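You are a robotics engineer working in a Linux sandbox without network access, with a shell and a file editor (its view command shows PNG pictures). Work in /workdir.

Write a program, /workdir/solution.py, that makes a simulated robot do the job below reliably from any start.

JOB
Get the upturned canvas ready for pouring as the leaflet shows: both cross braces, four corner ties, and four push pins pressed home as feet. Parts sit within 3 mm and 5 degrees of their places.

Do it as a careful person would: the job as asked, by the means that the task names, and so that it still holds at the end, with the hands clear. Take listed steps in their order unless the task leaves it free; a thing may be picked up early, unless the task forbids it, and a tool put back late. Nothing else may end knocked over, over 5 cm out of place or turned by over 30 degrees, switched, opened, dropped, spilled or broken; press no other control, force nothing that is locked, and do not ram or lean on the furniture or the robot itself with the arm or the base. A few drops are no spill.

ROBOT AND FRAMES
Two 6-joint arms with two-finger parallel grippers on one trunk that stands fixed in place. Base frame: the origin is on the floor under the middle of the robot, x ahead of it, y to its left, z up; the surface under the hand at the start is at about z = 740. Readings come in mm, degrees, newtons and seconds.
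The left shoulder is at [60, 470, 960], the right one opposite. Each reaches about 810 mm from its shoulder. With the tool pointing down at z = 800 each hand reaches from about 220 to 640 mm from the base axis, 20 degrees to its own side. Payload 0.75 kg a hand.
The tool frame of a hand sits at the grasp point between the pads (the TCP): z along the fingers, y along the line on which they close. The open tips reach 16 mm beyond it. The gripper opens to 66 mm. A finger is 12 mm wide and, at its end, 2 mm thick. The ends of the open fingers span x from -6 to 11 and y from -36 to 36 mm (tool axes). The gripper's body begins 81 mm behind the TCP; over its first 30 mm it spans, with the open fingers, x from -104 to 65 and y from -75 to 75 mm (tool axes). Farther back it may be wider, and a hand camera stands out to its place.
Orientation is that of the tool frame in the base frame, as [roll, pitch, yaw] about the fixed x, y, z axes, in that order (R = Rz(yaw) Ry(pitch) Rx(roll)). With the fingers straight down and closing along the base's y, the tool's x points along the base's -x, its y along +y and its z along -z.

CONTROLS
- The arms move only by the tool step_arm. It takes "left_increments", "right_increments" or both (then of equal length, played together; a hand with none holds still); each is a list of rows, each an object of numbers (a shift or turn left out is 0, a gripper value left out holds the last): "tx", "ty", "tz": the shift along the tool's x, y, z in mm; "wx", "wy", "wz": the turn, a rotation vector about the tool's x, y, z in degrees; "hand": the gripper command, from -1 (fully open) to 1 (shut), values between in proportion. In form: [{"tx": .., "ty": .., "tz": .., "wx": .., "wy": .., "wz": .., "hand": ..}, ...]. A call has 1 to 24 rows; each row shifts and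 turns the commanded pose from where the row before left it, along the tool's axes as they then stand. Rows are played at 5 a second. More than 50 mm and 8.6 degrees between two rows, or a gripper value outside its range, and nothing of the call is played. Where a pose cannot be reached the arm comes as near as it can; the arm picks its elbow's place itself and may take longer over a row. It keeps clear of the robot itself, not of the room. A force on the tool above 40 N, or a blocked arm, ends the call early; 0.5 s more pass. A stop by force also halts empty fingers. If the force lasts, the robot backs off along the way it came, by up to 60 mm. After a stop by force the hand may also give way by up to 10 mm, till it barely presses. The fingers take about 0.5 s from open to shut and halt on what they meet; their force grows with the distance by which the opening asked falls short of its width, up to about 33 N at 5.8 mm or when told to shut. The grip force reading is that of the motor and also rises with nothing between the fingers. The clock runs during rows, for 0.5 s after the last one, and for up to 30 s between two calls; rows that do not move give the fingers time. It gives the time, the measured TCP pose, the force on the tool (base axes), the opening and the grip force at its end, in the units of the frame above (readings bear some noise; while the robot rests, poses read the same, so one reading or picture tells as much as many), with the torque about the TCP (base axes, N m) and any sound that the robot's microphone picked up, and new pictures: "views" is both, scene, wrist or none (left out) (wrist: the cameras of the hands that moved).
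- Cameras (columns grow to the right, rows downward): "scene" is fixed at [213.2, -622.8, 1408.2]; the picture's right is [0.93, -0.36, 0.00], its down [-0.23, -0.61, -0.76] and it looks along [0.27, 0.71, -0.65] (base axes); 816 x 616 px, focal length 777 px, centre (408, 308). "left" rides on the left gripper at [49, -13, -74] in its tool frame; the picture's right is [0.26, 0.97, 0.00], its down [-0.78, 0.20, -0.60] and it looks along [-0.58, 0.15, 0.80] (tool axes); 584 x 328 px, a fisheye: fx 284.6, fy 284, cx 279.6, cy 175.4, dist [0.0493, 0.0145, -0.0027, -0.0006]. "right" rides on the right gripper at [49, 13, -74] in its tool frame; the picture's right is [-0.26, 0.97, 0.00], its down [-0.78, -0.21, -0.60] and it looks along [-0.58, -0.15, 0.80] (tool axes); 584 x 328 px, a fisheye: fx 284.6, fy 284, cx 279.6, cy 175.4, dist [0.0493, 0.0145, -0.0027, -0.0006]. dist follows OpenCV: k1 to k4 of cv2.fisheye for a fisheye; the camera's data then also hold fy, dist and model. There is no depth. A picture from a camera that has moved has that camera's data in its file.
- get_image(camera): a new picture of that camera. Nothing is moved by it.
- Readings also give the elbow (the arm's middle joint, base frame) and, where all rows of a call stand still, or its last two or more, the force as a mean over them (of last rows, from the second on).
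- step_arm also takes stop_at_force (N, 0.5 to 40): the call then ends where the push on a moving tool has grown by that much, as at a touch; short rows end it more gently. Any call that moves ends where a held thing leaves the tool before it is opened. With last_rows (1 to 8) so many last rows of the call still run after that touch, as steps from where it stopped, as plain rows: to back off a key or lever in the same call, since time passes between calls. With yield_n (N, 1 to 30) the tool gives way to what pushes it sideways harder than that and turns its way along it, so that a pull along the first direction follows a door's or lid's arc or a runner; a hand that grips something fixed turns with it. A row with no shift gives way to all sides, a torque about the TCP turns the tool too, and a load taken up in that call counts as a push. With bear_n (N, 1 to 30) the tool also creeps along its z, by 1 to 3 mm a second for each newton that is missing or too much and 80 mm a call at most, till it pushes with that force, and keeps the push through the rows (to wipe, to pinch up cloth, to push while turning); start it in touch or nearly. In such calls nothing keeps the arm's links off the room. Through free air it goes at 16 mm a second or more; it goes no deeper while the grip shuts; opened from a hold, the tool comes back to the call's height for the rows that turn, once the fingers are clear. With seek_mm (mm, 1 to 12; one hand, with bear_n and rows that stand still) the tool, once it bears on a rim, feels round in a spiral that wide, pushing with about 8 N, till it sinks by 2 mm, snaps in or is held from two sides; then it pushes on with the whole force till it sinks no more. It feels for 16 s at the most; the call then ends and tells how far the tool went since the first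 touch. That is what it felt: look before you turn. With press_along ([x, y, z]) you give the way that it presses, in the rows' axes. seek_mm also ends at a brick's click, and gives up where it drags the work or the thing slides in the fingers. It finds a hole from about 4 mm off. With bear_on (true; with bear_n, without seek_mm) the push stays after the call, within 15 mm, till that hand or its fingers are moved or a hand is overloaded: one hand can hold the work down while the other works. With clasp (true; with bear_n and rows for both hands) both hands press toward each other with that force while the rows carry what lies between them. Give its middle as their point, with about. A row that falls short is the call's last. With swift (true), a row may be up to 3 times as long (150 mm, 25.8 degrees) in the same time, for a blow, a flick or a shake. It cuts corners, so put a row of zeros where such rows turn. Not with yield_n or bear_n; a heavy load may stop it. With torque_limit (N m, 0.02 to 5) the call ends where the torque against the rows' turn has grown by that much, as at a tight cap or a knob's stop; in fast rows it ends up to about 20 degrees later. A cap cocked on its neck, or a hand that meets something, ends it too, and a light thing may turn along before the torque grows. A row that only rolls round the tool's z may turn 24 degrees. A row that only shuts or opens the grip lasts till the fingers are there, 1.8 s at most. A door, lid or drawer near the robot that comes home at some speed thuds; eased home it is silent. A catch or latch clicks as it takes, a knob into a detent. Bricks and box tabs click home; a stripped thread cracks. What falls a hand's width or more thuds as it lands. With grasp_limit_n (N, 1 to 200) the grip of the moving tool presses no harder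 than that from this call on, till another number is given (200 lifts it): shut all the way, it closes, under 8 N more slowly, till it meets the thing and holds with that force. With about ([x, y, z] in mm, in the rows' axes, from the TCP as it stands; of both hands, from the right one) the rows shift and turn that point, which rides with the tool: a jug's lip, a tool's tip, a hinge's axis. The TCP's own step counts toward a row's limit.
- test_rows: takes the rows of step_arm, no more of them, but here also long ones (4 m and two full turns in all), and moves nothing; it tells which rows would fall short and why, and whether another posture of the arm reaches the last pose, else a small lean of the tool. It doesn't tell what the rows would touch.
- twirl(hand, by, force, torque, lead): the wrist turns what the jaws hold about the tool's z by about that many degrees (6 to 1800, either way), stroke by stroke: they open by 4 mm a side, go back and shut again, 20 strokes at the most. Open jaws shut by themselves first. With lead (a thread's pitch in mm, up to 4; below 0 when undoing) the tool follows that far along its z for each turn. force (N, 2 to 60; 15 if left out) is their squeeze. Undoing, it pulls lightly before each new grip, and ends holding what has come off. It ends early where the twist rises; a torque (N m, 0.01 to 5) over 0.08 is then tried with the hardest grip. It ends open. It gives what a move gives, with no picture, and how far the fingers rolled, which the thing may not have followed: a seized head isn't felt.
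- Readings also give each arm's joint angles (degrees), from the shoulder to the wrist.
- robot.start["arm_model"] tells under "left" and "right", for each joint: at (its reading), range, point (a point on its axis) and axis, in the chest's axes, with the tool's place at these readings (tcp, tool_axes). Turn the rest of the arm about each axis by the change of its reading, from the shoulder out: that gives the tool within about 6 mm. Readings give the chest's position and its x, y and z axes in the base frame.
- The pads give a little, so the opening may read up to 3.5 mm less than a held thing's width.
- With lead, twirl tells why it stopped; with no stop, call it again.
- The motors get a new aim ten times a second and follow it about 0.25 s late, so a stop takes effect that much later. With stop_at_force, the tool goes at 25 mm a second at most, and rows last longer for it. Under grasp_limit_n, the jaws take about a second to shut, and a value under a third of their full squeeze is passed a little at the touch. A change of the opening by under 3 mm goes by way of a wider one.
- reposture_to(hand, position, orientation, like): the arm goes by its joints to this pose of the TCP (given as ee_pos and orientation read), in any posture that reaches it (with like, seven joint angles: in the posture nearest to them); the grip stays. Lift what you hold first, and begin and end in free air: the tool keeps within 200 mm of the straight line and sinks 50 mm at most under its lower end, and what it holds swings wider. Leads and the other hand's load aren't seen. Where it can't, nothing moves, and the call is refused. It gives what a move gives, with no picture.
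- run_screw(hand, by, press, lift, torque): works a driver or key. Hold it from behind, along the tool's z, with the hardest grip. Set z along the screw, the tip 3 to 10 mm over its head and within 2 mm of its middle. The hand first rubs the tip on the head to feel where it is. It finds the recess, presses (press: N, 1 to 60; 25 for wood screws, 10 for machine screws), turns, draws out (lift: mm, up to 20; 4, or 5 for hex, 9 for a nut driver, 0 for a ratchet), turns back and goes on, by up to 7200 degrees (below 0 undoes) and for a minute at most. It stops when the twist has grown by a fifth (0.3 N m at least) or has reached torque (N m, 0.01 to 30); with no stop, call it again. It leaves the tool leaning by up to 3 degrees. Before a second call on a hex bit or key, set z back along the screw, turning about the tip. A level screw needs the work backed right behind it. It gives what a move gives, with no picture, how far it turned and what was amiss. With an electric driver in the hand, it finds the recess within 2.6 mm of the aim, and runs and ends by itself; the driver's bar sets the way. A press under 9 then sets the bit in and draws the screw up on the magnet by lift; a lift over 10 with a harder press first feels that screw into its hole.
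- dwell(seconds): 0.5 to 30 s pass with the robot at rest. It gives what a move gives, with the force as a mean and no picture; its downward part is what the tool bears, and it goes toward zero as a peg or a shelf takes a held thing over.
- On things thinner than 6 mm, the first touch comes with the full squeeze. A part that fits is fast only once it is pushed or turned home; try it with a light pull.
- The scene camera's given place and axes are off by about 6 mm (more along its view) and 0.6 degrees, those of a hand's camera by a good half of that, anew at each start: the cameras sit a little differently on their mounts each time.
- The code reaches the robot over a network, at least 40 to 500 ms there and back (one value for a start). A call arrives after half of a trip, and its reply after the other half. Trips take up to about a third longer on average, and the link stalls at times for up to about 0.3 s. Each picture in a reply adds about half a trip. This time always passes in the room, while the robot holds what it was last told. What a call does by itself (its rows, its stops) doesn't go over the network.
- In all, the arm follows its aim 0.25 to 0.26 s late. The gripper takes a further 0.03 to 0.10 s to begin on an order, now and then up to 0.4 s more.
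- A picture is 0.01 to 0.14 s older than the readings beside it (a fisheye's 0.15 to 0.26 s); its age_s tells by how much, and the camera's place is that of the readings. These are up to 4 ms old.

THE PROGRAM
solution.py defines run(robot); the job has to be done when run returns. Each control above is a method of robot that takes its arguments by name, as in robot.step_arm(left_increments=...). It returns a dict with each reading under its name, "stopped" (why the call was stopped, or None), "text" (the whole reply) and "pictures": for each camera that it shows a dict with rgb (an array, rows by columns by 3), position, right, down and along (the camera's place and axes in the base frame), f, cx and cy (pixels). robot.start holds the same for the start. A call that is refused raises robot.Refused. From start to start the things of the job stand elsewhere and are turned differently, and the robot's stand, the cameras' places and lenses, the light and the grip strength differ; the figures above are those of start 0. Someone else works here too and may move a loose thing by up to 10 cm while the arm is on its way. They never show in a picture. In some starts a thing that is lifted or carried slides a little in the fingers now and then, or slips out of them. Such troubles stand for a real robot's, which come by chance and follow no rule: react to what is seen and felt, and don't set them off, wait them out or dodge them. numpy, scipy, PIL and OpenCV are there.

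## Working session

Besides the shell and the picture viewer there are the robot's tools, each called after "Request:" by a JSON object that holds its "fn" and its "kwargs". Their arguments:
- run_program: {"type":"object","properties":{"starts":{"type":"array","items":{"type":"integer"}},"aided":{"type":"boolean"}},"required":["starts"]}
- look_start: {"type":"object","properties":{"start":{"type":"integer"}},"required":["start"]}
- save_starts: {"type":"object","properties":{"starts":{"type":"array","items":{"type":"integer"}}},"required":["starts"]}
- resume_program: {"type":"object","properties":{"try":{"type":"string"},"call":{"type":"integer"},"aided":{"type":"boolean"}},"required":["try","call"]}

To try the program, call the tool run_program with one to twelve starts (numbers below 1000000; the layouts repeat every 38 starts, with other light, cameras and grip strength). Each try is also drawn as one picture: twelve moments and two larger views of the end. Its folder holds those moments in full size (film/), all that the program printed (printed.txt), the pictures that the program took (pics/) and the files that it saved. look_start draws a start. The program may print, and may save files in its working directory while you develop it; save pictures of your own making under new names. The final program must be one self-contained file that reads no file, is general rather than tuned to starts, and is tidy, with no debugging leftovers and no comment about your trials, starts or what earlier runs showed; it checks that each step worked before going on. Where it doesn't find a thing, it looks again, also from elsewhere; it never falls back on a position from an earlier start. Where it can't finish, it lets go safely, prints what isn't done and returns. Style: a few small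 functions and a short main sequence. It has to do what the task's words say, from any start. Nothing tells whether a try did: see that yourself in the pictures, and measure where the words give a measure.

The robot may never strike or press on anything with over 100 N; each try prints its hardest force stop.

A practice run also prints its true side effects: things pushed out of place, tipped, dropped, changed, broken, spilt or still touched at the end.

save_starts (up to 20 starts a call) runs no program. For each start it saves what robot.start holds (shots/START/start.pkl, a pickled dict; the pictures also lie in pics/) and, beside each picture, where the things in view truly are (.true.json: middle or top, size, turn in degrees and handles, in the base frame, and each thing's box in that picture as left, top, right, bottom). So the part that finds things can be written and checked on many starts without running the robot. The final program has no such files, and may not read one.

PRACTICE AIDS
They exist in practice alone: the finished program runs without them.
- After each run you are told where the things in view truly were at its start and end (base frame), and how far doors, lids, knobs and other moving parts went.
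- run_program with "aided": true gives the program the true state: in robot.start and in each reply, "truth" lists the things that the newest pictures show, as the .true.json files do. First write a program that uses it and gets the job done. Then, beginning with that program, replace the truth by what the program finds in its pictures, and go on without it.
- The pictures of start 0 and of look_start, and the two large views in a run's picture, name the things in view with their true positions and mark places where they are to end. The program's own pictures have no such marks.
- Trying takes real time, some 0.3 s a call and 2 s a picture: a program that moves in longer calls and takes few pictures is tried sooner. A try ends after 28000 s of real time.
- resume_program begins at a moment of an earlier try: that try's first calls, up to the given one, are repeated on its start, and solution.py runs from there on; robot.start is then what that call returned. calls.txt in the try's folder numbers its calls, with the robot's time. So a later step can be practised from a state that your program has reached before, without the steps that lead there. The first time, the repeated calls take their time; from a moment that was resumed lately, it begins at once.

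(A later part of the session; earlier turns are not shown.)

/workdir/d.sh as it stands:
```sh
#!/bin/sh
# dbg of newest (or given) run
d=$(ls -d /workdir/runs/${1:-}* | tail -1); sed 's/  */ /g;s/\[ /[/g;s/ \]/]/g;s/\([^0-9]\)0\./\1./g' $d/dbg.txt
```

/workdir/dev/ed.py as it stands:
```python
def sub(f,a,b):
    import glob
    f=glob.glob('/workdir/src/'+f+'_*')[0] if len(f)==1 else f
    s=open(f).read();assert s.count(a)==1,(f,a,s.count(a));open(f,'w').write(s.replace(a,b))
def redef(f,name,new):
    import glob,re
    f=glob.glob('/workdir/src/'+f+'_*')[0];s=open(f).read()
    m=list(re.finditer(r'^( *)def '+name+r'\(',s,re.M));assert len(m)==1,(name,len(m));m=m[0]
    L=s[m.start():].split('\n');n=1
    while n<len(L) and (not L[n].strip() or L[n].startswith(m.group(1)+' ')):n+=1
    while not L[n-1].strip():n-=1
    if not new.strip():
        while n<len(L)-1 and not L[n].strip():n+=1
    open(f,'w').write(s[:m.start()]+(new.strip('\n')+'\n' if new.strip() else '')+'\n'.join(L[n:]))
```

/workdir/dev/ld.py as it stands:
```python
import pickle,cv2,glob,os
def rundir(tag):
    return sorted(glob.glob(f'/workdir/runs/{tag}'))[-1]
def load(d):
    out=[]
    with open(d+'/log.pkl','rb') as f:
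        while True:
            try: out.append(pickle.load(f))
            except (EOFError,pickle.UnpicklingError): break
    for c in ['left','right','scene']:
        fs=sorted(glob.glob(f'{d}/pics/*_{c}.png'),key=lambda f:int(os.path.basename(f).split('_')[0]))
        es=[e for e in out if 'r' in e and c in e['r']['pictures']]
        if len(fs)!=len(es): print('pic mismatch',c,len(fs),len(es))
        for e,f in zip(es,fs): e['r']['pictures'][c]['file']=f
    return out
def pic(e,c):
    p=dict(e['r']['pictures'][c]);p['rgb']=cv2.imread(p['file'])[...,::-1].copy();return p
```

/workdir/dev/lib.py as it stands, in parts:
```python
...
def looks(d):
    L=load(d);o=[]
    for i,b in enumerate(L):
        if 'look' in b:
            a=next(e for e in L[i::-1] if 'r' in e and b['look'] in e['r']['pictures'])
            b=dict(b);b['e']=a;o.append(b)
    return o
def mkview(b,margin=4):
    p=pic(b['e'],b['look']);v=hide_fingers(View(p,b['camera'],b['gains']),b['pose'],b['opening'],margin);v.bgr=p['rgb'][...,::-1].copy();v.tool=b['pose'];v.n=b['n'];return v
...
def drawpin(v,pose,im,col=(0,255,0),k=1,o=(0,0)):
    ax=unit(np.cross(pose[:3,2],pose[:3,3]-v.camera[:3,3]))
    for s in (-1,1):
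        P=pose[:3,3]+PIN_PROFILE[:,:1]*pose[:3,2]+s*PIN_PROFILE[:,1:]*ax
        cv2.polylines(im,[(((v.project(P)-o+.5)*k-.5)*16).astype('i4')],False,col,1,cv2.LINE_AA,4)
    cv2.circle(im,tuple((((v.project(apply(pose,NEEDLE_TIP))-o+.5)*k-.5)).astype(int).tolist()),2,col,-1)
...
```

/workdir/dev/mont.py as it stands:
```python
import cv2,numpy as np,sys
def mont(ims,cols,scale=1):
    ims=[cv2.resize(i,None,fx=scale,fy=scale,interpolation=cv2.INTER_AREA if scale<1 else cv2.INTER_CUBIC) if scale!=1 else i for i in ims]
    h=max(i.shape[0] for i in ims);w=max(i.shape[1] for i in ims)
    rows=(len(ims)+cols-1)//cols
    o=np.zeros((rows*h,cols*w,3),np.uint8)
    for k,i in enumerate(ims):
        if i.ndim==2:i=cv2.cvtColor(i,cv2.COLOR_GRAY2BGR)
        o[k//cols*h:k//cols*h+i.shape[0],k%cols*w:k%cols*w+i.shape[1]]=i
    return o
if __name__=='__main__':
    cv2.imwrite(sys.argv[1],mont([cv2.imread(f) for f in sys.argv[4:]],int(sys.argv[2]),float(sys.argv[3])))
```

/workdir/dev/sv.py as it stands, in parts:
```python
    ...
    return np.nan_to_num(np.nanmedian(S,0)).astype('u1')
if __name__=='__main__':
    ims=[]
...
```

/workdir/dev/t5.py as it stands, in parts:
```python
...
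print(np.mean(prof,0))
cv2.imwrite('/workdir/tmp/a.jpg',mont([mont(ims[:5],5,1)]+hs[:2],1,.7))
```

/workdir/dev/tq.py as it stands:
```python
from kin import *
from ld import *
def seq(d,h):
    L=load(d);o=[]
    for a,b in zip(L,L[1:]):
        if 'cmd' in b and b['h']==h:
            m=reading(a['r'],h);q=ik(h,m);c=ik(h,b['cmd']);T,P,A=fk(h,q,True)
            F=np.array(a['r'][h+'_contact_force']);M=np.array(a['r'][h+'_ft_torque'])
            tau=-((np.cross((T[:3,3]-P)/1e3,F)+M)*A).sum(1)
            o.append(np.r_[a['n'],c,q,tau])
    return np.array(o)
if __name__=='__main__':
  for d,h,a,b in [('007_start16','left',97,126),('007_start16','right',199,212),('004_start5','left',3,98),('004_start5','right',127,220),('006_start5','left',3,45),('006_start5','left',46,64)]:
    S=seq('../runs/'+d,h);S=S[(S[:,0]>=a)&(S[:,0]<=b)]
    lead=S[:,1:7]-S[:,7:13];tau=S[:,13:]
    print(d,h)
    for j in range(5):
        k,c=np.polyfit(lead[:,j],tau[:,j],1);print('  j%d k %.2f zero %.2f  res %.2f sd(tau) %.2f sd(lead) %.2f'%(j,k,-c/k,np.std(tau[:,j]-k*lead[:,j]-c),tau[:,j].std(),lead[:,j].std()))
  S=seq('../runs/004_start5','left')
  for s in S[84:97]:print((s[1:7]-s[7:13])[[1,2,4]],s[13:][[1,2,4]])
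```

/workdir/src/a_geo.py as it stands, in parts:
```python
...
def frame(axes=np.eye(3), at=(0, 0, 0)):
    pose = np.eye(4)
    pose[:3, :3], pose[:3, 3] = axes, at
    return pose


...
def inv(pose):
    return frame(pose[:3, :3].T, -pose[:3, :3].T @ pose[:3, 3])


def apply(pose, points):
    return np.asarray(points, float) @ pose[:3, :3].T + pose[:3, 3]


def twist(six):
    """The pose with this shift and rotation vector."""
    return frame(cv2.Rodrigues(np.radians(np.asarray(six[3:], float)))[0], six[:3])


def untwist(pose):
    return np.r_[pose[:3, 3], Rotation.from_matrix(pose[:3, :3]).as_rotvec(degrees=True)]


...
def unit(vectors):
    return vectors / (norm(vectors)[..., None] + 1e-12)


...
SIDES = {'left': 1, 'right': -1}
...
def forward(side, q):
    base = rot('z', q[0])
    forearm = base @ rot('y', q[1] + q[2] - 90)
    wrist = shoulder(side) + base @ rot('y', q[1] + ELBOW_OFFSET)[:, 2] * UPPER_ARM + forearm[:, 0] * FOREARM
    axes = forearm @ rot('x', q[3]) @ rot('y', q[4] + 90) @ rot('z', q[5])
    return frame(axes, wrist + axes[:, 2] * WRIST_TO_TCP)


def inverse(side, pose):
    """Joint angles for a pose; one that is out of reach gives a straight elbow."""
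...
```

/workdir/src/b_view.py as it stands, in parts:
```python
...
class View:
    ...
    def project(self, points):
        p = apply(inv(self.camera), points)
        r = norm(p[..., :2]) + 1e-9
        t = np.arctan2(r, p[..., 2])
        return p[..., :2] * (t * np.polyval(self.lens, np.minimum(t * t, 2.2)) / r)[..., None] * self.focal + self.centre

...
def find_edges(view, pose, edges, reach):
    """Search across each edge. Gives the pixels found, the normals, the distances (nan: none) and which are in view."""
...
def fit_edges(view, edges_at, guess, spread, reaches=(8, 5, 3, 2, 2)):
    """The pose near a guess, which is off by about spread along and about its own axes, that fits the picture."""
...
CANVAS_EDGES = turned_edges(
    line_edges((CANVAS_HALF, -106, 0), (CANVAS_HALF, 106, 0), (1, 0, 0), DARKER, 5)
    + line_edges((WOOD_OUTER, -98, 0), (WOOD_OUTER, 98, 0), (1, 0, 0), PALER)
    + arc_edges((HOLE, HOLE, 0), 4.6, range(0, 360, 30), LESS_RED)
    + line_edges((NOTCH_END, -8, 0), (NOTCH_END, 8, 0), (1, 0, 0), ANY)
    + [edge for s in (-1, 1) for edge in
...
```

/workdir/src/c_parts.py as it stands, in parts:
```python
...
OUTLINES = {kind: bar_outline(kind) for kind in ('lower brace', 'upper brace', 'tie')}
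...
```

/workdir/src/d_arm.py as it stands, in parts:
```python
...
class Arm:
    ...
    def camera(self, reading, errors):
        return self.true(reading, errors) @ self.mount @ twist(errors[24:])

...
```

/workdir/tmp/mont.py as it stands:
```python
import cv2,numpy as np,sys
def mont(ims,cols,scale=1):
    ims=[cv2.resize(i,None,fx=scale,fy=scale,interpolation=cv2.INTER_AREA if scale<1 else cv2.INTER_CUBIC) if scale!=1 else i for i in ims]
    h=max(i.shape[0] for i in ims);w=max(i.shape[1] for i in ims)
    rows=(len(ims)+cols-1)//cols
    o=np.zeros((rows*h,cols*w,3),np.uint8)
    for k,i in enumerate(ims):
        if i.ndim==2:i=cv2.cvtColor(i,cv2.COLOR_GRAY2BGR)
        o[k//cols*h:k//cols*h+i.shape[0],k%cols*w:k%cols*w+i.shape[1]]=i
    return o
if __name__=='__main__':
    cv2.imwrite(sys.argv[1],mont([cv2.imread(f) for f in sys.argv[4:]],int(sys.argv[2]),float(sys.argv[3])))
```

```bash
cd /workdir; wc -l src/*; ./d.sh 018_start34 | grep -v 'cross\|calshot\| bar \| lap\|skip' | head -120 | cut -c1-130
```

```text
  106 src/a_geo.py
  201 src/b_view.py
  140 src/c_parts.py
  146 src/d_arm.py
  134 src/e_bench.py
   63 src/f_cal.py
  181 src/g_survey.py
  137 src/h_plan.py
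  239 src/i_act.py
   52 src/j_main.py
 1399 total
34 84s cal [435.43 98.34 764. . . -.51] .82 15
34 84s board .61 [436. 100.] -.5
34 84s leaflet .62 [601.84 80.55 740.]
55 132s board .72 [436. 100.] -.5
55 132s leaflet .61 [601.82 78.55 740.]
55 132s red .95 [566. 128.] 756
55 132s pin [561.59 129.78 760.99] [.11 .99 -.03] [66.91 66.53] .26 [. .]
55 132s red .92 [630. 462.] 749
55 132s pin [620.35 461.46 748.67] [.99 .13 -.06] [153.5 134.61] .58 [.4 .]
55 132s red .91 [284. 328.] 749
55 132s pin [282.75 323.04 749.02] [.26 .96 .03] [222.91 214.5] .66 [.02 .29]
55 132s red .91 [278. 240.] 749
55 132s pin [276.39 237.51 748.21] [.76 .65 .02] [127.22 124.8] .49 [. .06]
55 132s red .85 [546. 126.] 774
55 132s PLAN lower brace left True .0 [436. 244. 751.] [435.43 98.34 759.] 8.0 8.0
57 152s sight lower brace 161 .77 [1.12 .18 -.15 1.09 .87 -.47]
59 155s sight lower brace 153 .85 [.05 .15 .15 1.16 -.98 -.09]
65 164s at [.29 -.39 -.21 -.29 .02 -.21] [.5 -.5 -2.7]
68 168s held 18.9 83 .78 [.09 -.2 -1.58 .12 1.79 .07]
70 173s held 18.9 60 .56 [-.05 -.06 -.32 -.43 -.94 -.26]
70 173s canvas 176 .91 [-.29 .28 -.03 -.02 .05 .08]
70 173s lined [2.86 -.68 9.12] [-.7 -1.6 -.65]
78 183s held 18.9 72 .67 [.12 .09 -.08 -.28 .07 .09]
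78 183s canvas 168 .92 [-1.2 1.19 -.12 .19 .17 -.04]
78 183s lined [-1.1 -1.36 .74] [-.47 .1 .39]
80 185s held 18.9 67 .63 [-.07 -.02 -. -.32 .06 .04]
80 185s canvas 168 .89 [1.51 -1.24 -.13 -.24 -.17 .02]
80 185s lined [1.54 1.48 -.87] [-.35 -.29 .39]
85 191s held 18.9 69 .65 [.08 .02 .01 -.26 -.11 .01]
85 191s canvas 172 .96 [-.22 .16 .19 .06 .02 .02]
85 191s lined [-.35 -.39 -.51] [-.91 -.12 .41]
86 195s down [-1.12 2.2 7.1 .08 .05 .11] [-6.1 5.2 5.8]
87 197s press 0 [-1.82 1.55 5.21 -.12 .15 .14] [-5.1 5. 8.8]
88 199s press 6 [-2.59 .59 2.7 -.02 .36 -.06] [-2.6 3.9 15.8]
89 201s press 12 [-1.38 -.06 -3.54 .07 .24 .15] [-.1 -.1 13.2]
94 208s canvas 206 .88 [.15 -.68 -.25 .01 -.04 .07]
94 208s CHECK lower brace 154 .73 [-.99 .06 -.42 -.62 .15 -.07] TRUE [. -1. 1.] t0
94 208s PLAN upper brace left True .0 [438. 292. 751.] [435.37 98.06 758.64] 8.0 7.97
96 213s sight upper brace 153 .71 [-.13 -.24 .44 .84 1.35 -.36]
98 216s sight upper brace 174 .93 [.17 .18 .35 -.3 -1.35 -.19]
100 219s at [-.52 .46 -.86 .3 .22 .19] [.3 .3 .6]
103 224s held 18.9 93 .94 [.83 . .59 .04 -.36 .33]
106 232s held 18.9 58 .59 [-.03 -.14 .05 -.04 -1.12 -.25]
106 232s canvas 150 .82 [-. .1 .25 -.03 -.1 -.11]
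106 232s lined [1.52 -3.59 7.59] [-.69 -1.48 -.02]
113 241s held 18.9 72 .73 [-. -.04 .08 -.02 -.09 -.08]
113 241s canvas 141 .81 [-.15 -.26 .16 -.05 .08 -.05]
113 241s lined [.05 -.01 .36] [-.32 .19 .02]
114 246s down [.37 -.37 2.96 -.14 .2 -.05] [.5 -1.5 1.]
115 247s press 0 [.59 -.68 -.78 -.25 .11 -.02] [-1.7 1.8 4.7]
116 249s press 6 [-.4 .05 -1.72 -.04 .31 -.15] [-4.6 2.6 10.5]
117 252s press 12 [-.7 .05 -2.22 -.04 .31 -.15] [-3.1 2.4 15.7]
122 259s canvas 177 .83 [.16 -.08 -.31 .04 -.07 .04]
122 259s CHECK upper brace 146 .68 [.66 .31 -.86 .44 .57 .05] TRUE [. -1. 1.] t0
122 259s PLAN tie left True 2.97 [354. -98. 750.5] [501.93 163.26 768.27] 24.0 24.07
125 270s sight tie 109 .68 [-.27 -1.76 -.34 3.01 1.39 -.41]
127 273s sight tie 109 .68 [.29 .46 -.66 1.92 -1.05 .1]
129 276s at [.05 -.76 -.05 -.24 .16 .17] [-3.4 5.1 2.3]
132 281s held 18.9 82 .68 [-.03 .01 .29 -.03 .55 .45]
134 286s held 18.9 70 .58 [-.05 .02 -.39 -.35 -.71 -.07]
134 286s canvas 202 .86 [.32 .08 .53 -.07 .14 .03]
134 286s lined [-.28 3.45 12.23] [.79 -.02 .06]
139 292s held 18.9 75 .62 [-.07 -. .12 -.14 .29 .11]
139 292s canvas 203 .84 [-.03 .15 -.01 -.02 -.06 .]
139 292s lined [.17 .18 -.56] [-.04 -.15 .1]
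140 295s down [-.65 1.08 6.7 .16 .23 .15] [.5 -.3 2.3]
141 301s wiggle [1.61 .13 2.21 .1 -.36 .15] [-1.3 1.1 1.5]
142 302s press 0 [1.55 .02 1.1 . -.36 .09] [-1.4 .3 3.1]
143 304s press 6 [.9 -.34 -1.86 .1 -.06 .08] [1.3 -1.5 4.6]
144 306s press 12 [1.17 -.27 -3.64 .37 -.18 .06] [.5 -.2 11.7]
149 314s canvas 240 .86 [-.33 .36 .01 .04 .04 .16]
149 314s CHECK tie 130 .81 [.01 -.08 .21 2.76 .73 -.06] TRUE [. . .5] t0
149 314s PLAN tie right False 8.88 [458. -98. 750.5] [329.17 -109.08 750.5] 8.0 8.0
152 326s sight tie 100 .68 [1.56 1.67 1.08 -2.63 1.83 .36]
157 332s sight tie 97 .61 [.07 .18 -.57 -1.52 -.22 -.05]
164 344s at [-.06 -.1 1.05 .22 .1 .09] [2. 1.8 -1.3]
167 348s held 18.9 74 .65 [.05 .09 -.24 .4 -1.31 .17]
170 357s held 18.9 71 .62 [.03 -.04 . .21 .22 -.07]
175 366s PLAN tie right True 2.88 [329.79 -109.55 750.5] [501.02 32.09 768.8] 32.0 31.9
178 373s sight tie 85 .71 [-1.67 .25 .87 -.74 1.14 -.9]
180 376s sight tie 131 .82 [.18 .03 -.58 .19 -.4 .17]
182 380s at [.79 -.6 .2 .06 -.04 -.03] [-2.2 -4.1 1.]
185 384s held 18.9 69 .58 [1.03 .34 -.09 .21 -.51 -.2]
188 391s held 18.9 60 .51 [.2 -.04 -.31 .38 . .1]
188 391s canvas 73 .68 [-1.3 -.17 .3 .07 -.12 .18]
188 391s lined [-.12 .63 11.62] [.53 .53 -.13]
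195 400s held 18.9 75 .64 [-.15 -.03 .04 .28 .05 -.05]
195 400s canvas 61 .67 [-.34 -.15 .13 -.06 .02 .04]
195 400s lined [-.16 -.37 -.] [.51 .02 -.1]
196 405s down [.31 -2.25 5.3 -.16 -.39 .09] [-3. -3.4 4.2]
197 407s press 0 [.7 -1.89 3.42 -.15 -.49 .09] [-3.4 -5.3 5.7]
198 409s press 6 [2.39 -1.68 2.26 .02 -.69 -.1] [-4.2 -4.7 11.2]
199 412s press 12 [3.3 -1.72 1.11 .09 -.39 -.26] [-6.3 -7.6 18.3]
204 420s canvas 76 .64 [1.74 1.25 -.57 .11 -. -.13]
204 420s CHECK tie 48 .32 [-.89 -1.54 5.49 -.86 5.24 -.17] TRUE [4. 1. 8.5] t0
204 420s PLAN tie left True 2.75 [408. -98. 750.5] [369.66 165.56 768.64] 32.0 31.95
207 429s sight tie 111 .74 [-.59 .38 -.29 2.39 -1.48 -2.61]
211 434s sight tie 114 .76 [.42 .67 -.72 2.6 -.12 -.22]
212 438s at [-.08 -.54 -.04 -.3 -.08 -.37] [-5.4 4.4 1.]
215 442s held 18.9 61 .63 [-.58 .11 .07 .04 .79 .12]
217 447s held 18.9 62 .63 [.16 -.07 .05 -.28 -.54 .04]
217 447s canvas 54 .92 [.79 .23 -.44 -.02 .04 .05]
217 447s lined [-.91 -2.56 17.03] [-1.7 -.43 .63]
224 456s held 18.9 61 .63 [.01 -.06 .13 -.28 .19 .05]
224 456s canvas 52 .88 [-.09 -.17 .06 -.02 -.01 -.05]
224 456s lined [-.38 -.31 .3] [-.13 .42 -.33]
225 459s down [.96 -2.12 5.75 -.57 .03 -.14] [-.9 1. 4.3]
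226 464s wiggle [1.34 -3.22 4.66 -.75 .03 -.13] [-1. .9 5.2]
227 466s press 0 [1.34 -3.36 4.46 -.75 .03 -.13] [-1.9 1.3 6.4]
228 468s press 6 [1.16 -3.62 2.99 -.83 -.07 -.07] [-3.3 2. 11.3]
229 469s press 12 [1.21 -3.8 2.24 -.83 .03 -.17] [-1.1 1.4 17.]
234 476s canvas 104 .85 [.08 -.32 -.21 .08 .06 -.04]
234 476s CHECK tie 4 .03 [-1.31 2.18 -.34 -.44 .14 1.73] TRUE [5. -5. 5.5] t35
234 476s PLAN tie right True 4.17 [510. -100. 750.5] [369.96 33.34 768.02] 16.0 16.1
237 485s sight tie 104 .68 [-.12 1.37 .77 -2.28 1.2 1.32]
239 487s sight tie 105 .66 [.08 .24 -.04 -2.41 -.1 -.03]
241 490s at [-.13 -.81 -.32 .15 .06 -.16] [-3.4 -1.5 2.]
244 495s held 18.9 70 .6 [-.27 .02 -.42 .65 -.85 -.21]
246 499s held 18.9 69 .59 [.07 .02 .29 -.06 .66 -.12]
246 499s canvas 55 .83 [.11 .35 1.07 -.1 -.04 -.12]
```

```bash
cd /workdir/dev && cat > ov.py <<'EOF'
from lib import *
import sys
def fitsof(d):
    o={}
    for e in load(d):
        if 'fit' in e:o.setdefault(e['n'],[]).append((e['kind'],e['fit']))
        if 'study' in e:o.setdefault(e['n'],[]).append(('pin',e['study']))
    return o
def draw(v,F,k=2):
    im=cv2.resize(v.bgr,None,fx=k,fy=k,interpolation=cv2.INTER_CUBIC)
    for kind,P in F:
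        if kind=='pin':drawpin(v,P,im,k=k);continue
        E=CANVAS_EDGES if kind=='canvas' else bar_edges(kind,v,P)
        _,_,off,seen=find_edges(v,P,E,2)
        for u,o,s in zip(v.project(apply(P,E[:,:3])),off,seen):
            if s:cv2.circle(im,tuple((((u+.5)*k-.5)*16).astype(int).tolist()),14,((0,255,0) if kind!='canvas' else (255,120,0)) if abs(o)<1.2 else (255,0,255),-1,cv2.LINE_AA,4)
    return im
if __name__=='__main__':
    d=rundir(sys.argv[1]);F=fitsof(d);B=looks(d);ims=[]
    box=[int(x) for x in sys.argv[4].split(',')] if len(sys.argv)>4 else [100,0,470,280];k=float(sys.argv[5]) if len(sys.argv)>5 else 2
    for n in map(int,sys.argv[2].split(',')):
        b=min(B,key=lambda b:abs(b['n']-abs(n)));im=draw(mkview(b),F.get(b['n'],[]) if n>0 else [],k)[int(box[1]*k):int(box[3]*k),int(box[0]*k):int(box[2]*k)].copy();cv2.putText(im,str(b['n']),(5,20),0,.6,(0,255,255),2);ims.append(im)
    cv2.imwrite('/workdir/tmp/a.jpg',mont(ims,int(sys.argv[3]) if len(sys.argv)>3 else 2))
EOF
python3 - <<'EOF'
from ed import *
redef('c','fit_bar','''
def bar_edges(kind, view, pose):
    rim, marks = OUTLINES[kind]
    foot = rim * [1, 1, -1, 1, 1, 1, 1, 1, 1, 0, 0, 0]
    toward = unit(apply(inv(pose), view.camera[:3, 3]) - rim[:, :3])
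    return np.vstack([rim, marks, foot[(toward * rim[:, 6:9]).sum(1) > .3][::2]])


def fit_bar(view, kind, guess, spread, reaches=(12, 8, 5, 3, 2, 2)):
    return fit_edges(view, functools.partial(bar_edges, kind), guess, spread, reaches)
''')
EOF
python3 ov.py 018_start34 78,127,195,224
```

```text
(no output)
```

View /workdir/tmp/a.jpg

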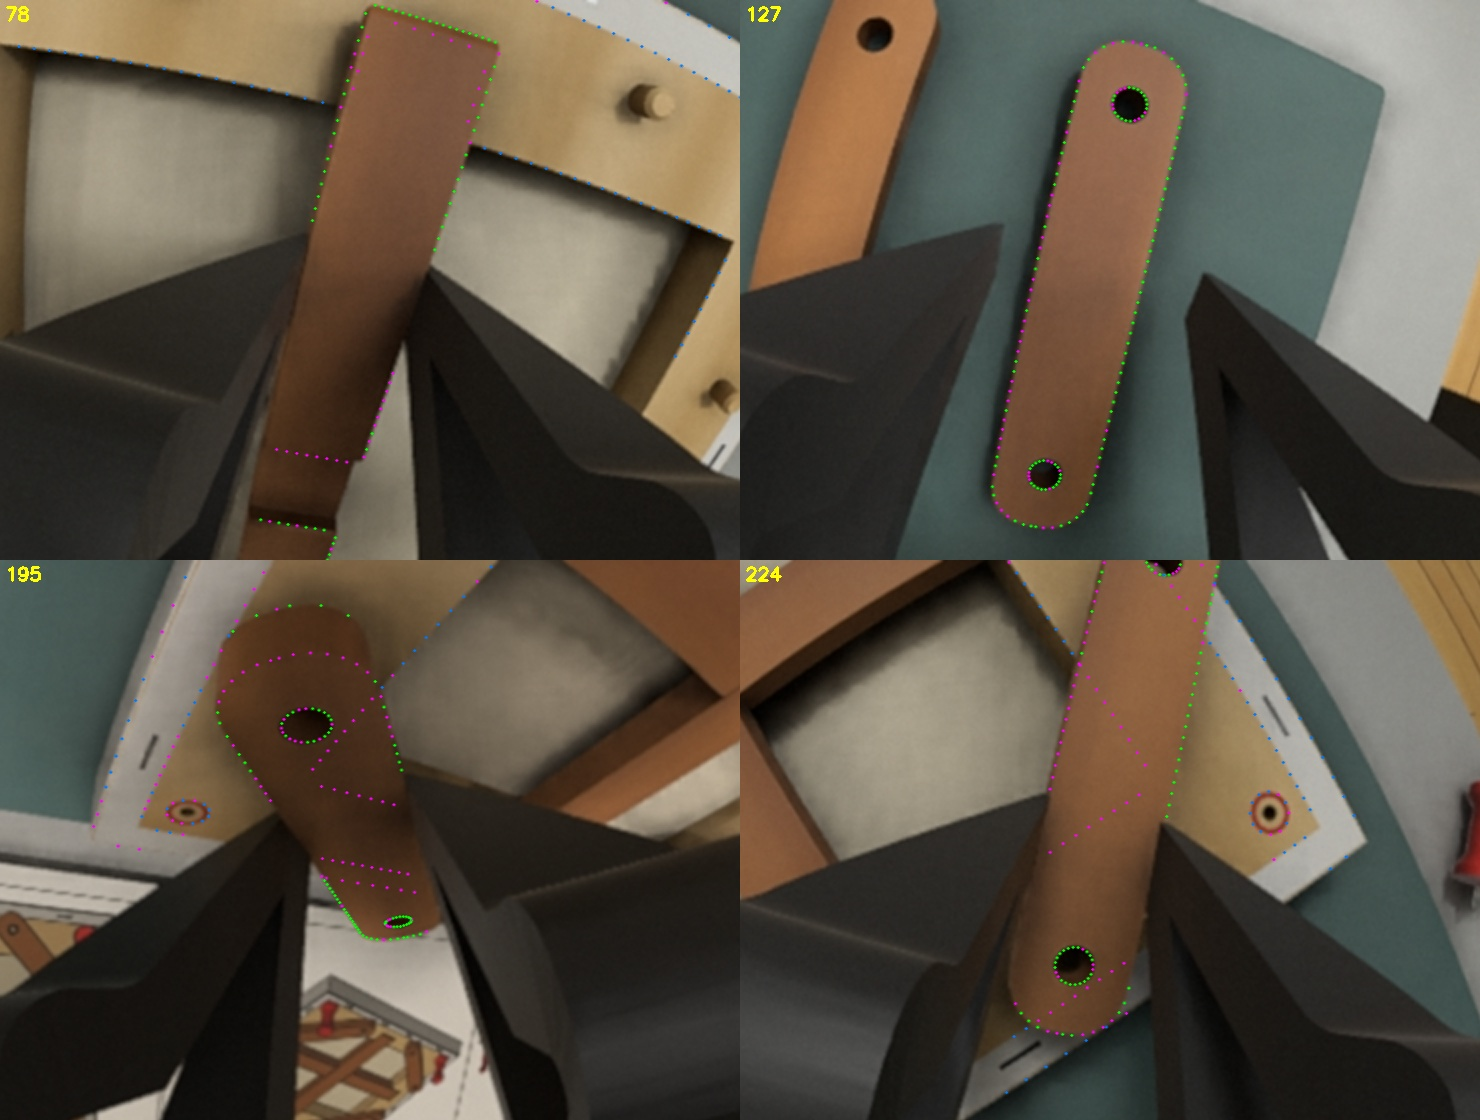

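```bash
cd /workdir/dev && cat > jq.py <<'EOF'
from lib import *
import sys
L=[e for e in load(rundir(sys.argv[1])) if 'aim' in e]
for r in sys.argv[2:]:
    a,b=map(int,r.split('-'));print('q',[e['q'].round() for e in L if e['n']>=a][0])
    for p,e in zip(L,L[1:]):
        if a<=e['n']<=b:print(e['n'],'daim',e['aim']-p['aim'],'dq',e['q']-p['q'],'lead',e['aim']-e['q'],'dx',(e['pose']-p['pose'])[:3,3].round(1),'F',e['force'].round())
EOF
cat > ../c.sh <<'EOF'
sed 's/  */ /g;s/\[ /[/g;s/ \]/]/g;s/\([^0-9]\)0\./\1./g'
EOF
chmod +x ../c.sh; python3 jq.py 018_start34 82-89 136-144 190-199 218-229 | ../c.sh; cd ..;  ./d.sh 018_start34 | grep -v 'cross\|calshot\| bar \| lap\|skip' | tail -n +121 | grep -v ' red \|board\|leafl' | cut -c1-110 | head -34; ./d.sh 018_start2 | grep 'TROUBLE\|CHECK\|down\|wigg\|press\|PLAN\|sight tie\|lined' | cut -c1-100
```

```text
q [-47. 50. 65. -3. 61. -132.]
82 daim [-.01 -1.19 .56 .01 -.04 -.01] dq [-. . -.03 .01 .17 -.01] lead [.03 -.79 .33 -.04 -.09 .03] dx [-.3 .3 .1] F [1. -1. -2.]
83 daim [-.01 -.17 -.69 .01 .03 -.01] dq [-. -.05 .05 -.01 -.14 -.] lead [.03 -.9 -.41 -.02 .08 .02] dx [.2 -.3 .3] F [-1. 1. -1.]
84 daim [-.01 -.13 .12 . -.02 -.01] dq [.01 -.04 -.2 -. .1 .] lead [.01 -.99 -.09 -.01 -.05 .01] dx [.7 -.6 1.4] F [. 1. -1.]
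86 daim [.28 2.55 -.26 -.92 .2 1.2] dq [.07 .64 -.25 -.96 .24 .75] lead [.22 .92 -.09 .04 -.09 .47] dx [-2.6 -.7 -4.8] F [-6. 5. 6.]
87 daim [. .6 .03 -.04 -.67 .09] dq [-.03 .22 -.05 .06 -.39 -.05] lead [.25 1.3 -.02 -.06 -.37 .6] dx [.6 -.7 -1.8] F [-5. 5. 9.]
88 daim [.01 .85 .19 -.04 -.05 .03] dq [.1 .43 -.34 -.28 -.13 .43] lead [.17 1.72 .52 .18 -.29 .2] dx [.8 -.7 -2.4] F [-3. 4. 16.]
89 daim [.01 .86 .19 -.03 -.05 .04] dq [.14 .66 -. -.01 -.52 -.02] lead [.04 1.92 .72 .15 .19 .26] dx [.8 1.2 -6.3] F [-. -. 13.]
q [-33. 35. 95. -8. 27. -156.]
136 daim [.19 .45 .03 .21 .4 -.16] dq [.01 .47 .06 .42 .58 -.45] lead [.28 .78 -.35 -.15 -.06 -.01] dx [-2.9 2.3 -5.5] F [-2. 1. 1.]
137 daim [-.59 .11 -.43 .04 .02 .] dq [.03 .11 -.23 -.26 .2 -.11] lead [-.35 .78 -.54 .16 -.24 .1] dx [.4 -.5 .] F [-3. 2. 1.]
138 daim [-.07 .05 -.3 -.05 .07 -.03] dq [-.01 .17 -.5 -.06 .25 .11] lead [-.41 .66 -.34 .17 -.42 -.03] dx [1.5 -1.4 .8] F [-3. 2. 1.]
140 daim [.48 .74 .5 -.97 -.6 1.17] dq [-.02 .39 .19 -.86 -.86 .67] lead [.1 1.01 -.03 .07 -.15 .47] dx [-.1 -1.1 -3.3] F [. -. 2.]
141 daim [.03 .14 .04 .01 .01 -.01] dq [.1 .44 .03 .33 .09 -.14] lead [.02 .72 -.02 -.25 -.23 .6] dx [-.8 2.2 -4.4] F [-1. 1. 2.]
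142 daim [-.02 .35 -.04 -.24 -.51 .26] dq [-.02 .14 . .09 -.17 .01] lead [.02 .93 -.07 -.58 -.57 .86] dx [.1 . -1.1] F [-1. . 3.]
143 daim [.01 .87 .23 .08 .26 .] dq [.1 .4 .07 -.75 -.67 .79] lead [-.07 1.4 .1 .24 .36 .07] dx [.7 -.2 -3.] F [1. -2. 5.]
144 daim [.01 .87 .23 .08 .26 .] dq [.1 .25 -.09 -.59 .06 .55] lead [-.17 2.02 .41 .91 .55 -.48] dx [-.2 .2 -1.8] F [. -. 12.]
q [50. 54. 59. -3. 35. 6.]
190 daim [.12 .26 -.64 .17 .04 -.12] dq [-.01 .36 -.11 .17 -.16 .03] lead [.29 .5 -.18 -.15 .07 .25] dx [-.2 .2 -3.1] F [-2. -3. 1.]
191 daim [-.09 -1.14 .58 .04 -.02 -.07] dq [.04 . .79 -.43 -.67 .25] lead [.16 -.65 -.38 .32 .72 -.07] dx [-1.1 -1.7 -4.] F [5. 4. -1.]
192 daim [.12 -.23 -.06 -.1 -.22 .02] dq [. -.01 -.03 .06 -.07 .03] lead [.28 -.87 -.41 .16 .57 -.09] dx [.1 .4 .4] F [5. 6. -2.]
193 daim [-.08 -.27 .12 -.05 -.17 .03] dq [-.01 -.06 .09 .04 .17 -.04] lead [.2 -1.08 -.37 .07 .23 -.02] dx [-.5 -.6 -.2] F [2. . -1.]
194 daim [-.06 -.23 -.16 -.02 -.07 .01] dq [-. -.19 -.19 -.02 .08 -.] lead [.14 -1.12 -.35 .07 .08 -.01] dx [.9 .9 3.3] F [2. 4. -2.]
196 daim [.05 2.52 .26 -1.06 -.77 .82] dq [-. .42 .42 -1.03 -1.18 .38] lead [.19 .98 -.5 .04 .49 .43] dx [1.5 -1. -5.3] F [-3. -3. 4.]
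197 daim [. .42 -.04 -.06 -.41 .07] dq [.04 .24 -.04 -.08 -.29 .11] lead [.16 1.16 -.51 .06 .38 .39] dx [. .5 -1.9] F [-3. -5. 6.]
198 daim [. 1.08 .29 .05 .39 -.01] dq [-. .4 -.48 .04 -.12 .22] lead [.17 1.84 .27 .07 .88 .17] dx [1. 1.3 -1.2] F [-4. -5. 11.]
199 daim [. 1.09 .29 .05 .39 -.01] dq [-.01 .48 -.87 .11 .68 .05] lead [.18 2.45 1.44 .01 .59 .12] dx [.7 .7 -1.1] F [-6. -8. 18.]
q [-29. 37. 95. -31. 63. -51.]
218 daim [.3 2.55 -.58 .08 .5 .9] dq [.05 2.55 -.58 .08 .74 .9] lead [.15 .8 -.35 .15 -.12 -.4] dx [-5.1 2.6 -16.1] F [-4. 3. .]
219 daim [.17 .25 -.48 .21 .16 -.29] dq [-.03 .51 -.89 .38 .16 -.29] lead [.35 .54 .05 -.02 -.12 -.4] dx [3.1 -1. -1.1] F [-3. 2. 1.]
220 daim [.15 -.16 -.4 .01 .04 -.51] dq [.19 .12 -.3 .04 -.17 -.2] lead [.31 .26 -.05 -.06 .08 -.71] dx [2.9 .3 -.1] F [-1. 1. .]
221 daim [-.64 -.08 .44 .02 -.02 .21] dq [.03 .01 . -.11 .03 -.] lead [-.36 .17 .39 .07 .03 -.49] dx [. -.1 .1] F [. . -.]
222 daim [-.09 -.05 .19 -.02 -.01 .15] dq [-.19 -. .01 .07 .08 -.02] lead [-.26 .12 .58 -.02 -.06 -.32] dx [-1.2 -.8 .] F [. -. -1.]
223 daim [.6 -.04 .18 .01 .02 .1] dq [.05 -.02 .05 -.04 .09 .17] lead [.29 .1 .7 .03 -.13 -.39] dx [-.3 .4 .1] F [. -1. .]
225 daim [-.37 1.19 -.48 -.07 -1.02 .71] dq [.02 .52 -. -.1 -1.04 .39] lead [-.1 .77 .22 .06 -.11 -.07] dx [2. -.3 -4.9] F [-1. 1. 4.]
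226 daim [.03 .11 .02 .08 -.08 -.01] dq [.03 .23 -.18 -.11 -.14 .19] lead [-.1 .66 .42 .25 -.04 -.27] dx [1. -.5 -1.1] F [-1. 1. 5.]
227 daim [-.02 .4 -.06 -.22 -.33 .32] dq [-.01 .04 -.04 -. -.01 -.] lead [-.12 1.01 .4 .03 -.37 .05] dx [.1 -.1 -.2] F [-2. 1. 6.]
228 daim [.01 .68 .14 .46 -.26 .] dq [-.05 .12 .08 -.06 -.33 .07] lead [-.05 1.58 .46 .55 -.3 -.02] dx [. -.3 -1.4] F [-3. 2. 11.]
229 daim [.01 .68 .14 .46 -.26 .] dq [.03 .19 -.15 -.06 .07 .16] lead [-.08 2.06 .74 1.06 -.63 -.17] dx [.2 -.1 -.8] F [-1. 1. 17.]
246 499s lined [2.82 2.27 17.82] [.58 .05 -.39]
262 523s held 18.9 69 .59 [-.09 .1 -.05 .42 -.12 -.19]
262 523s canvas 34 .87 [-.07 .14 -.11 .01 . -.04]
262 523s TROUBLE the canvas is no longer where it was seen
286 572s pin [620.07 461.79 748.28] [.98 .18 -.07] [83.27 80.55] .56 [.33 .]
286 572s pin [556.68 126.02 764.72] [-.55 -.12 .83] [54.51 68.94] .42 [.07 .02]
286 572s pin [276.22 237.93 748.8] [.74 .67 .01] [154.77 153.16] .68 [.02 .26]
286 572s pin [282.31 322.51 748.82] [.28 .96 -.05] [124.1 120.6] .74 [. .3]
286 572s TROUBLE no tie can be reached
311 634s pin [619.79 461.53 749.05] [.99 .14 -.05] [84.02 72.42] .61 [.45 .]
311 634s pin [276.34 238.38 748.28] [.76 .65 .09] [97.69 102.98] .63 [. .76]
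311 634s pin [282.9 322.54 749.23] [.26 .97 -.02] [135.06 134.14] .7 [.01 .45]
311 634s pin [562.66 124.84 757.12] [-.67 .49 .55] [26.48 26.9] .34 [. .]
311 634s pin [553.06 124.22 766.17] [.29 .95 -.09] [48.61 46.1] .39 [.34 .]
311 634s TROUBLE no tie can be reached
336 696s pin [620.32 461.55 748.61] [.99 .13 -.06] [149.96 137.25] .6 [.41 .]
336 696s pin [276.38 237.84 748.76] [.76 .65 -.01] [111.16 114.64] .55 [.01 .03]
336 696s pin [282.73 322.86 749.08] [.27 .96 .03] [209.51 200.09] .74 [. .27]
336 696s pin [553.82 128.47 765.79] [-.65 . .76] [85.98 66.67] .47 [. .02]
55 127s PLAN lower brace left True .44 [384. 98. 751.] [384.09 -48.01 759.] 8.0 8.0
67 164s lined [-1.46 -5.59 8.2] [-.64 .47 -.79]
78 179s lined [.56 .22 1.41] [-.08 -.2 -.09]
79 182s down [1.14 1.2 10.09 .21 -.5 .05] [-2. 3.3 6.]
80 188s wiggle [-1.53 -.3 .83 .02 .4 .03] [.5 -.8 1.9]
81 189s press 0 [-1.41 -.2 .62 .02 .3 .03] [-2.4 2.7 4.7]
82 192s press 6 [-1.04 .2 -.99 -.07 .4 -.18] [-2. 3.3 11.2]
83 194s press 12 [-.67 -.02 -2.8 -.16 .51 -.3] [-3.5 4. 16.7]
88 201s CHECK lower brace 134 .66 [.46 .03 -.15 -.75 .36 -.06] TRUE [. -1. 1.] t0
88 201s PLAN upper brace left True 1.62 [384. 146. 751.] [384.47 -48.03 758.76] 16.0 16.03
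107 232s lined [-1.74 .96 12.63] [-.11 1.4 -.38]
119 247s lined [.29 -.91 .16] [.31 -.61 .3]
126 255s lined [.51 -1.91 -.22] [-.28 -.88 .5]
147 282s lined [-.29 -.73 .33] [.57 -.24 -.06]
148 286s down [-1.58 .49 4.81 .47 -.14 -.29] [-1.7 1.7 2.]
149 287s press 0 [-1.38 .4 2.4 .47 -.14 -.39] [-3.5 5.8 5.6]
150 290s press 6 [-1.07 -.13 1.48 .47 -.13 -.09] [-2.6 2.8 13.9]
151 292s press 12 [-.57 -.52 -.83 .47 -.13 -.09] [-.7 .4 16.4]
156 299s CHECK upper brace 142 .71 [2.78 -.72 5.23 -.16 -2.84 -.13] TRUE [. -1. 1.] t0
156 299s PLAN tie right False 10.92 [460. -244. 750.5] [226. -96. 744.5] 8.0 8.0
159 307s sight tie 108 .68 [-1.44 -1.41 1.54 -3.12 2.01 -4.52]
159 307s PLAN tie right False 10.92 [410. -244. 750.5] [226. -96. 744.5] 8.0 8.0
161 310s sight tie 113 .72 [-1.31 -.03 1.04 -2.7 1.44 .81]
165 315s sight tie 97 .61 [-.39 .4 -.07 -3.26 .42 -.19]
184 344s PLAN tie left True 2.27 [226.67 -98.07 744.5] [451. 20.73 768.26] 16.0 16.0
187 352s sight tie 73 .45 [1.72 -.7 .11 -.66 -.11 1.01]
187 352s TROUBLE the tie is no longer where it was seen
212 402s PLAN tie left True .92 [228. -110. 750.5] [451. 20.73 768.26] 16.0 16.0
214 416s sight tie 126 .87 [-1.45 -1.77 -5.36 -.82 1.18 -1.75]
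214 416s PLAN tie left True 1.92 [226.15 -108.65 745.14] [451. 20.73 768.26] 14.85 16.0
216 418s sight tie 112 .81 [.68 .29 -1.23 1.07 -.52 -.09]
219 422s sight tie 116 .77 [-.58 -.28 .19 .65 -.02 -.02]
227 433s TROUBLE the fingers missed the tie
252 485s PLAN tie left True .92 [228. -114. 750.5] [451. 20.73 768.26] 16.0 16.0
254 499s sight tie 70 .43 [4.41 -1.72 -1.81 -9.28 -.49 .95]
254 499s TROUBLE the tie is no longer where it was seen
```

```bash
cd /workdir/dev && cat > tq2.py <<'EOF'
from lib import *
import sys
def J6(side,q):
    P=forward(side,q);o=[]
    for d in np.eye(6)*.01:
        Q=forward(side,q+d);o.append(np.r_[(Q-P)[:3,3]/1000/np.radians(.01),untwist(Q@inv(P))[3:]/.01])
    return np.array(o)
def series(d,h):
    S=SIDES[h];out=[];cmd=None;prev=None
    for e in load(d):
        if 'r' not in e or e['name']=='get_image':continue
        r=e['r'];P=frame(Rotation.from_euler('xyz',r[h+'_orientation'],degrees=True).as_matrix(),r[h+'_ee_pos']);q=inverse(S,P)
        tau=-J6(S,q)@np.r_[r[h+'_contact_force'],r[h+'_ft_torque']]
        rows=e['kw'].get(h+'_increments')
        if rows and prev is not None:
            C=prev[0]
            for w in rows:C=C@twist([w[k] for k in('tx','ty','tz','wx','wy','wz')])
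            out.append(dict(n=e['n'],daim=inverse(S,C)-prev[1],dq=q-prev[1],tau=tau,dtau=tau-prev[2],q=q,rows=len(rows),F=np.array(r[h+'_contact_force'])))
        prev=P,q,tau
    return out
if __name__=='__main__':
  for t in ('018_start2','018_start34'):
    for h in SIDES:
        O=series(rundir(t),h);o=[x for x in O if abs(x['daim']).max()<3 and x['rows']<4]
        dl=np.array([x['daim']-x['dq'] for x in o]);dt=np.array([x['dtau'] for x in o])
        k=(dt*dt).sum(0)/(dl*dt).sum(0);print(t,h,len(o),'k',k,(dl*dt).sum(0)/(dl*dl).sum(0),'resid deg',(dl-dt/k).std(0))
        T=np.array([x['tau'] for x in O]);D=np.array([x['dq'] for x in O])
        print('  fric +',np.array([np.median(T[D[:,j]>.5,j]) for j in range(6)]),'-',np.array([np.median(T[D[:,j]<-.5,j]) for j in range(6)]),'sd',np.array([np.std(T[D[:,j]<-2,j]) for j in range(6)]))
EOF
python3 tq2.py | ../c.sh; cat tq.py | tail -12
```

```text
018_start2 left 72 k [59.12 5.03 11.24 4.46 6.01 .71] [.14 1.38 1.31 .26 1.28 .16] resid deg [.17 .52 .35 .16 .28 .15]
 fric + [-.03 -.32 1.28 .02 -.11 .04] - [-.13 .02 -1.48 .04 -.38 -.03] sd [.39 .64 .3 .1 .9 .02]
018_start2 right 13 k [-56.8 2.33 3.26 3.35 10.29 -.96] [-.44 .43 1.52 .15 .01 -.01] resid deg [.06 .53 .16 .16 .56 .18]
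 fric + [.07 -.1 1.18 .02 .58 .02] - [-.08 .07 -1.29 .02 .11 -.03] sd [.25 .33 .7 .08 .74 .03]
018_start34 left 58 k [11.81 3.46 4.43 1.97 17.32 1.75] [.36 1.52 1.92 .26 .24 .02] resid deg [.18 .51 .3 .22 .31 .22]
 fric + [.02 -.14 .98 .03 -.04 .04] - [-.06 -.18 -1.21 . -.53 -.03] sd [.29 .53 .4 .08 .65 .04]
018_start34 right 35 k [13.04 3.76 8.68 21.01 3.61 .61] [.53 2.01 1.24 .02 1.17 .12] resid deg [.15 .35 .31 .16 .27 .16]
 fric + [.04 -.22 1.28 .01 .1 .06] - [-.08 -.01 -1.35 -.02 .24 -.04] sd [.33 .42 .73 .08 .85 .03]
            tau=-((np.cross((T[:3,3]-P)/1e3,F)+M)*A).sum(1)
            o.append(np.r_[a['n'],c,q,tau])
    return np.array(o)
if __name__=='__main__':
  for d,h,a,b in [('007_start16','left',97,126),('007_start16','right',199,212),('004_start5','left',3,98),('004_start5','right',127,220),('006_start5','left',3,45),('006_start5','left',46,64)]:
    S=seq('../runs/'+d,h);S=S[(S[:,0]>=a)&(S[:,0]<=b)]
    lead=S[:,1:7]-S[:,7:13];tau=S[:,13:]
    print(d,h)
    for j in range(5):
        k,c=np.polyfit(lead[:,j],tau[:,j],1);print('  j%d k %.2f zero %.2f  res %.2f sd(tau) %.2f sd(lead) %.2f'%(j,k,-c/k,np.std(tau[:,j]-k*lead[:,j]-c),tau[:,j].std(),lead[:,j].std()))
  S=seq('../runs/004_start5','left')
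  for s in S[84:97]:print((s[1:7]-s[7:13])[[1,2,4]],s[13:][[1,2,4]])
```

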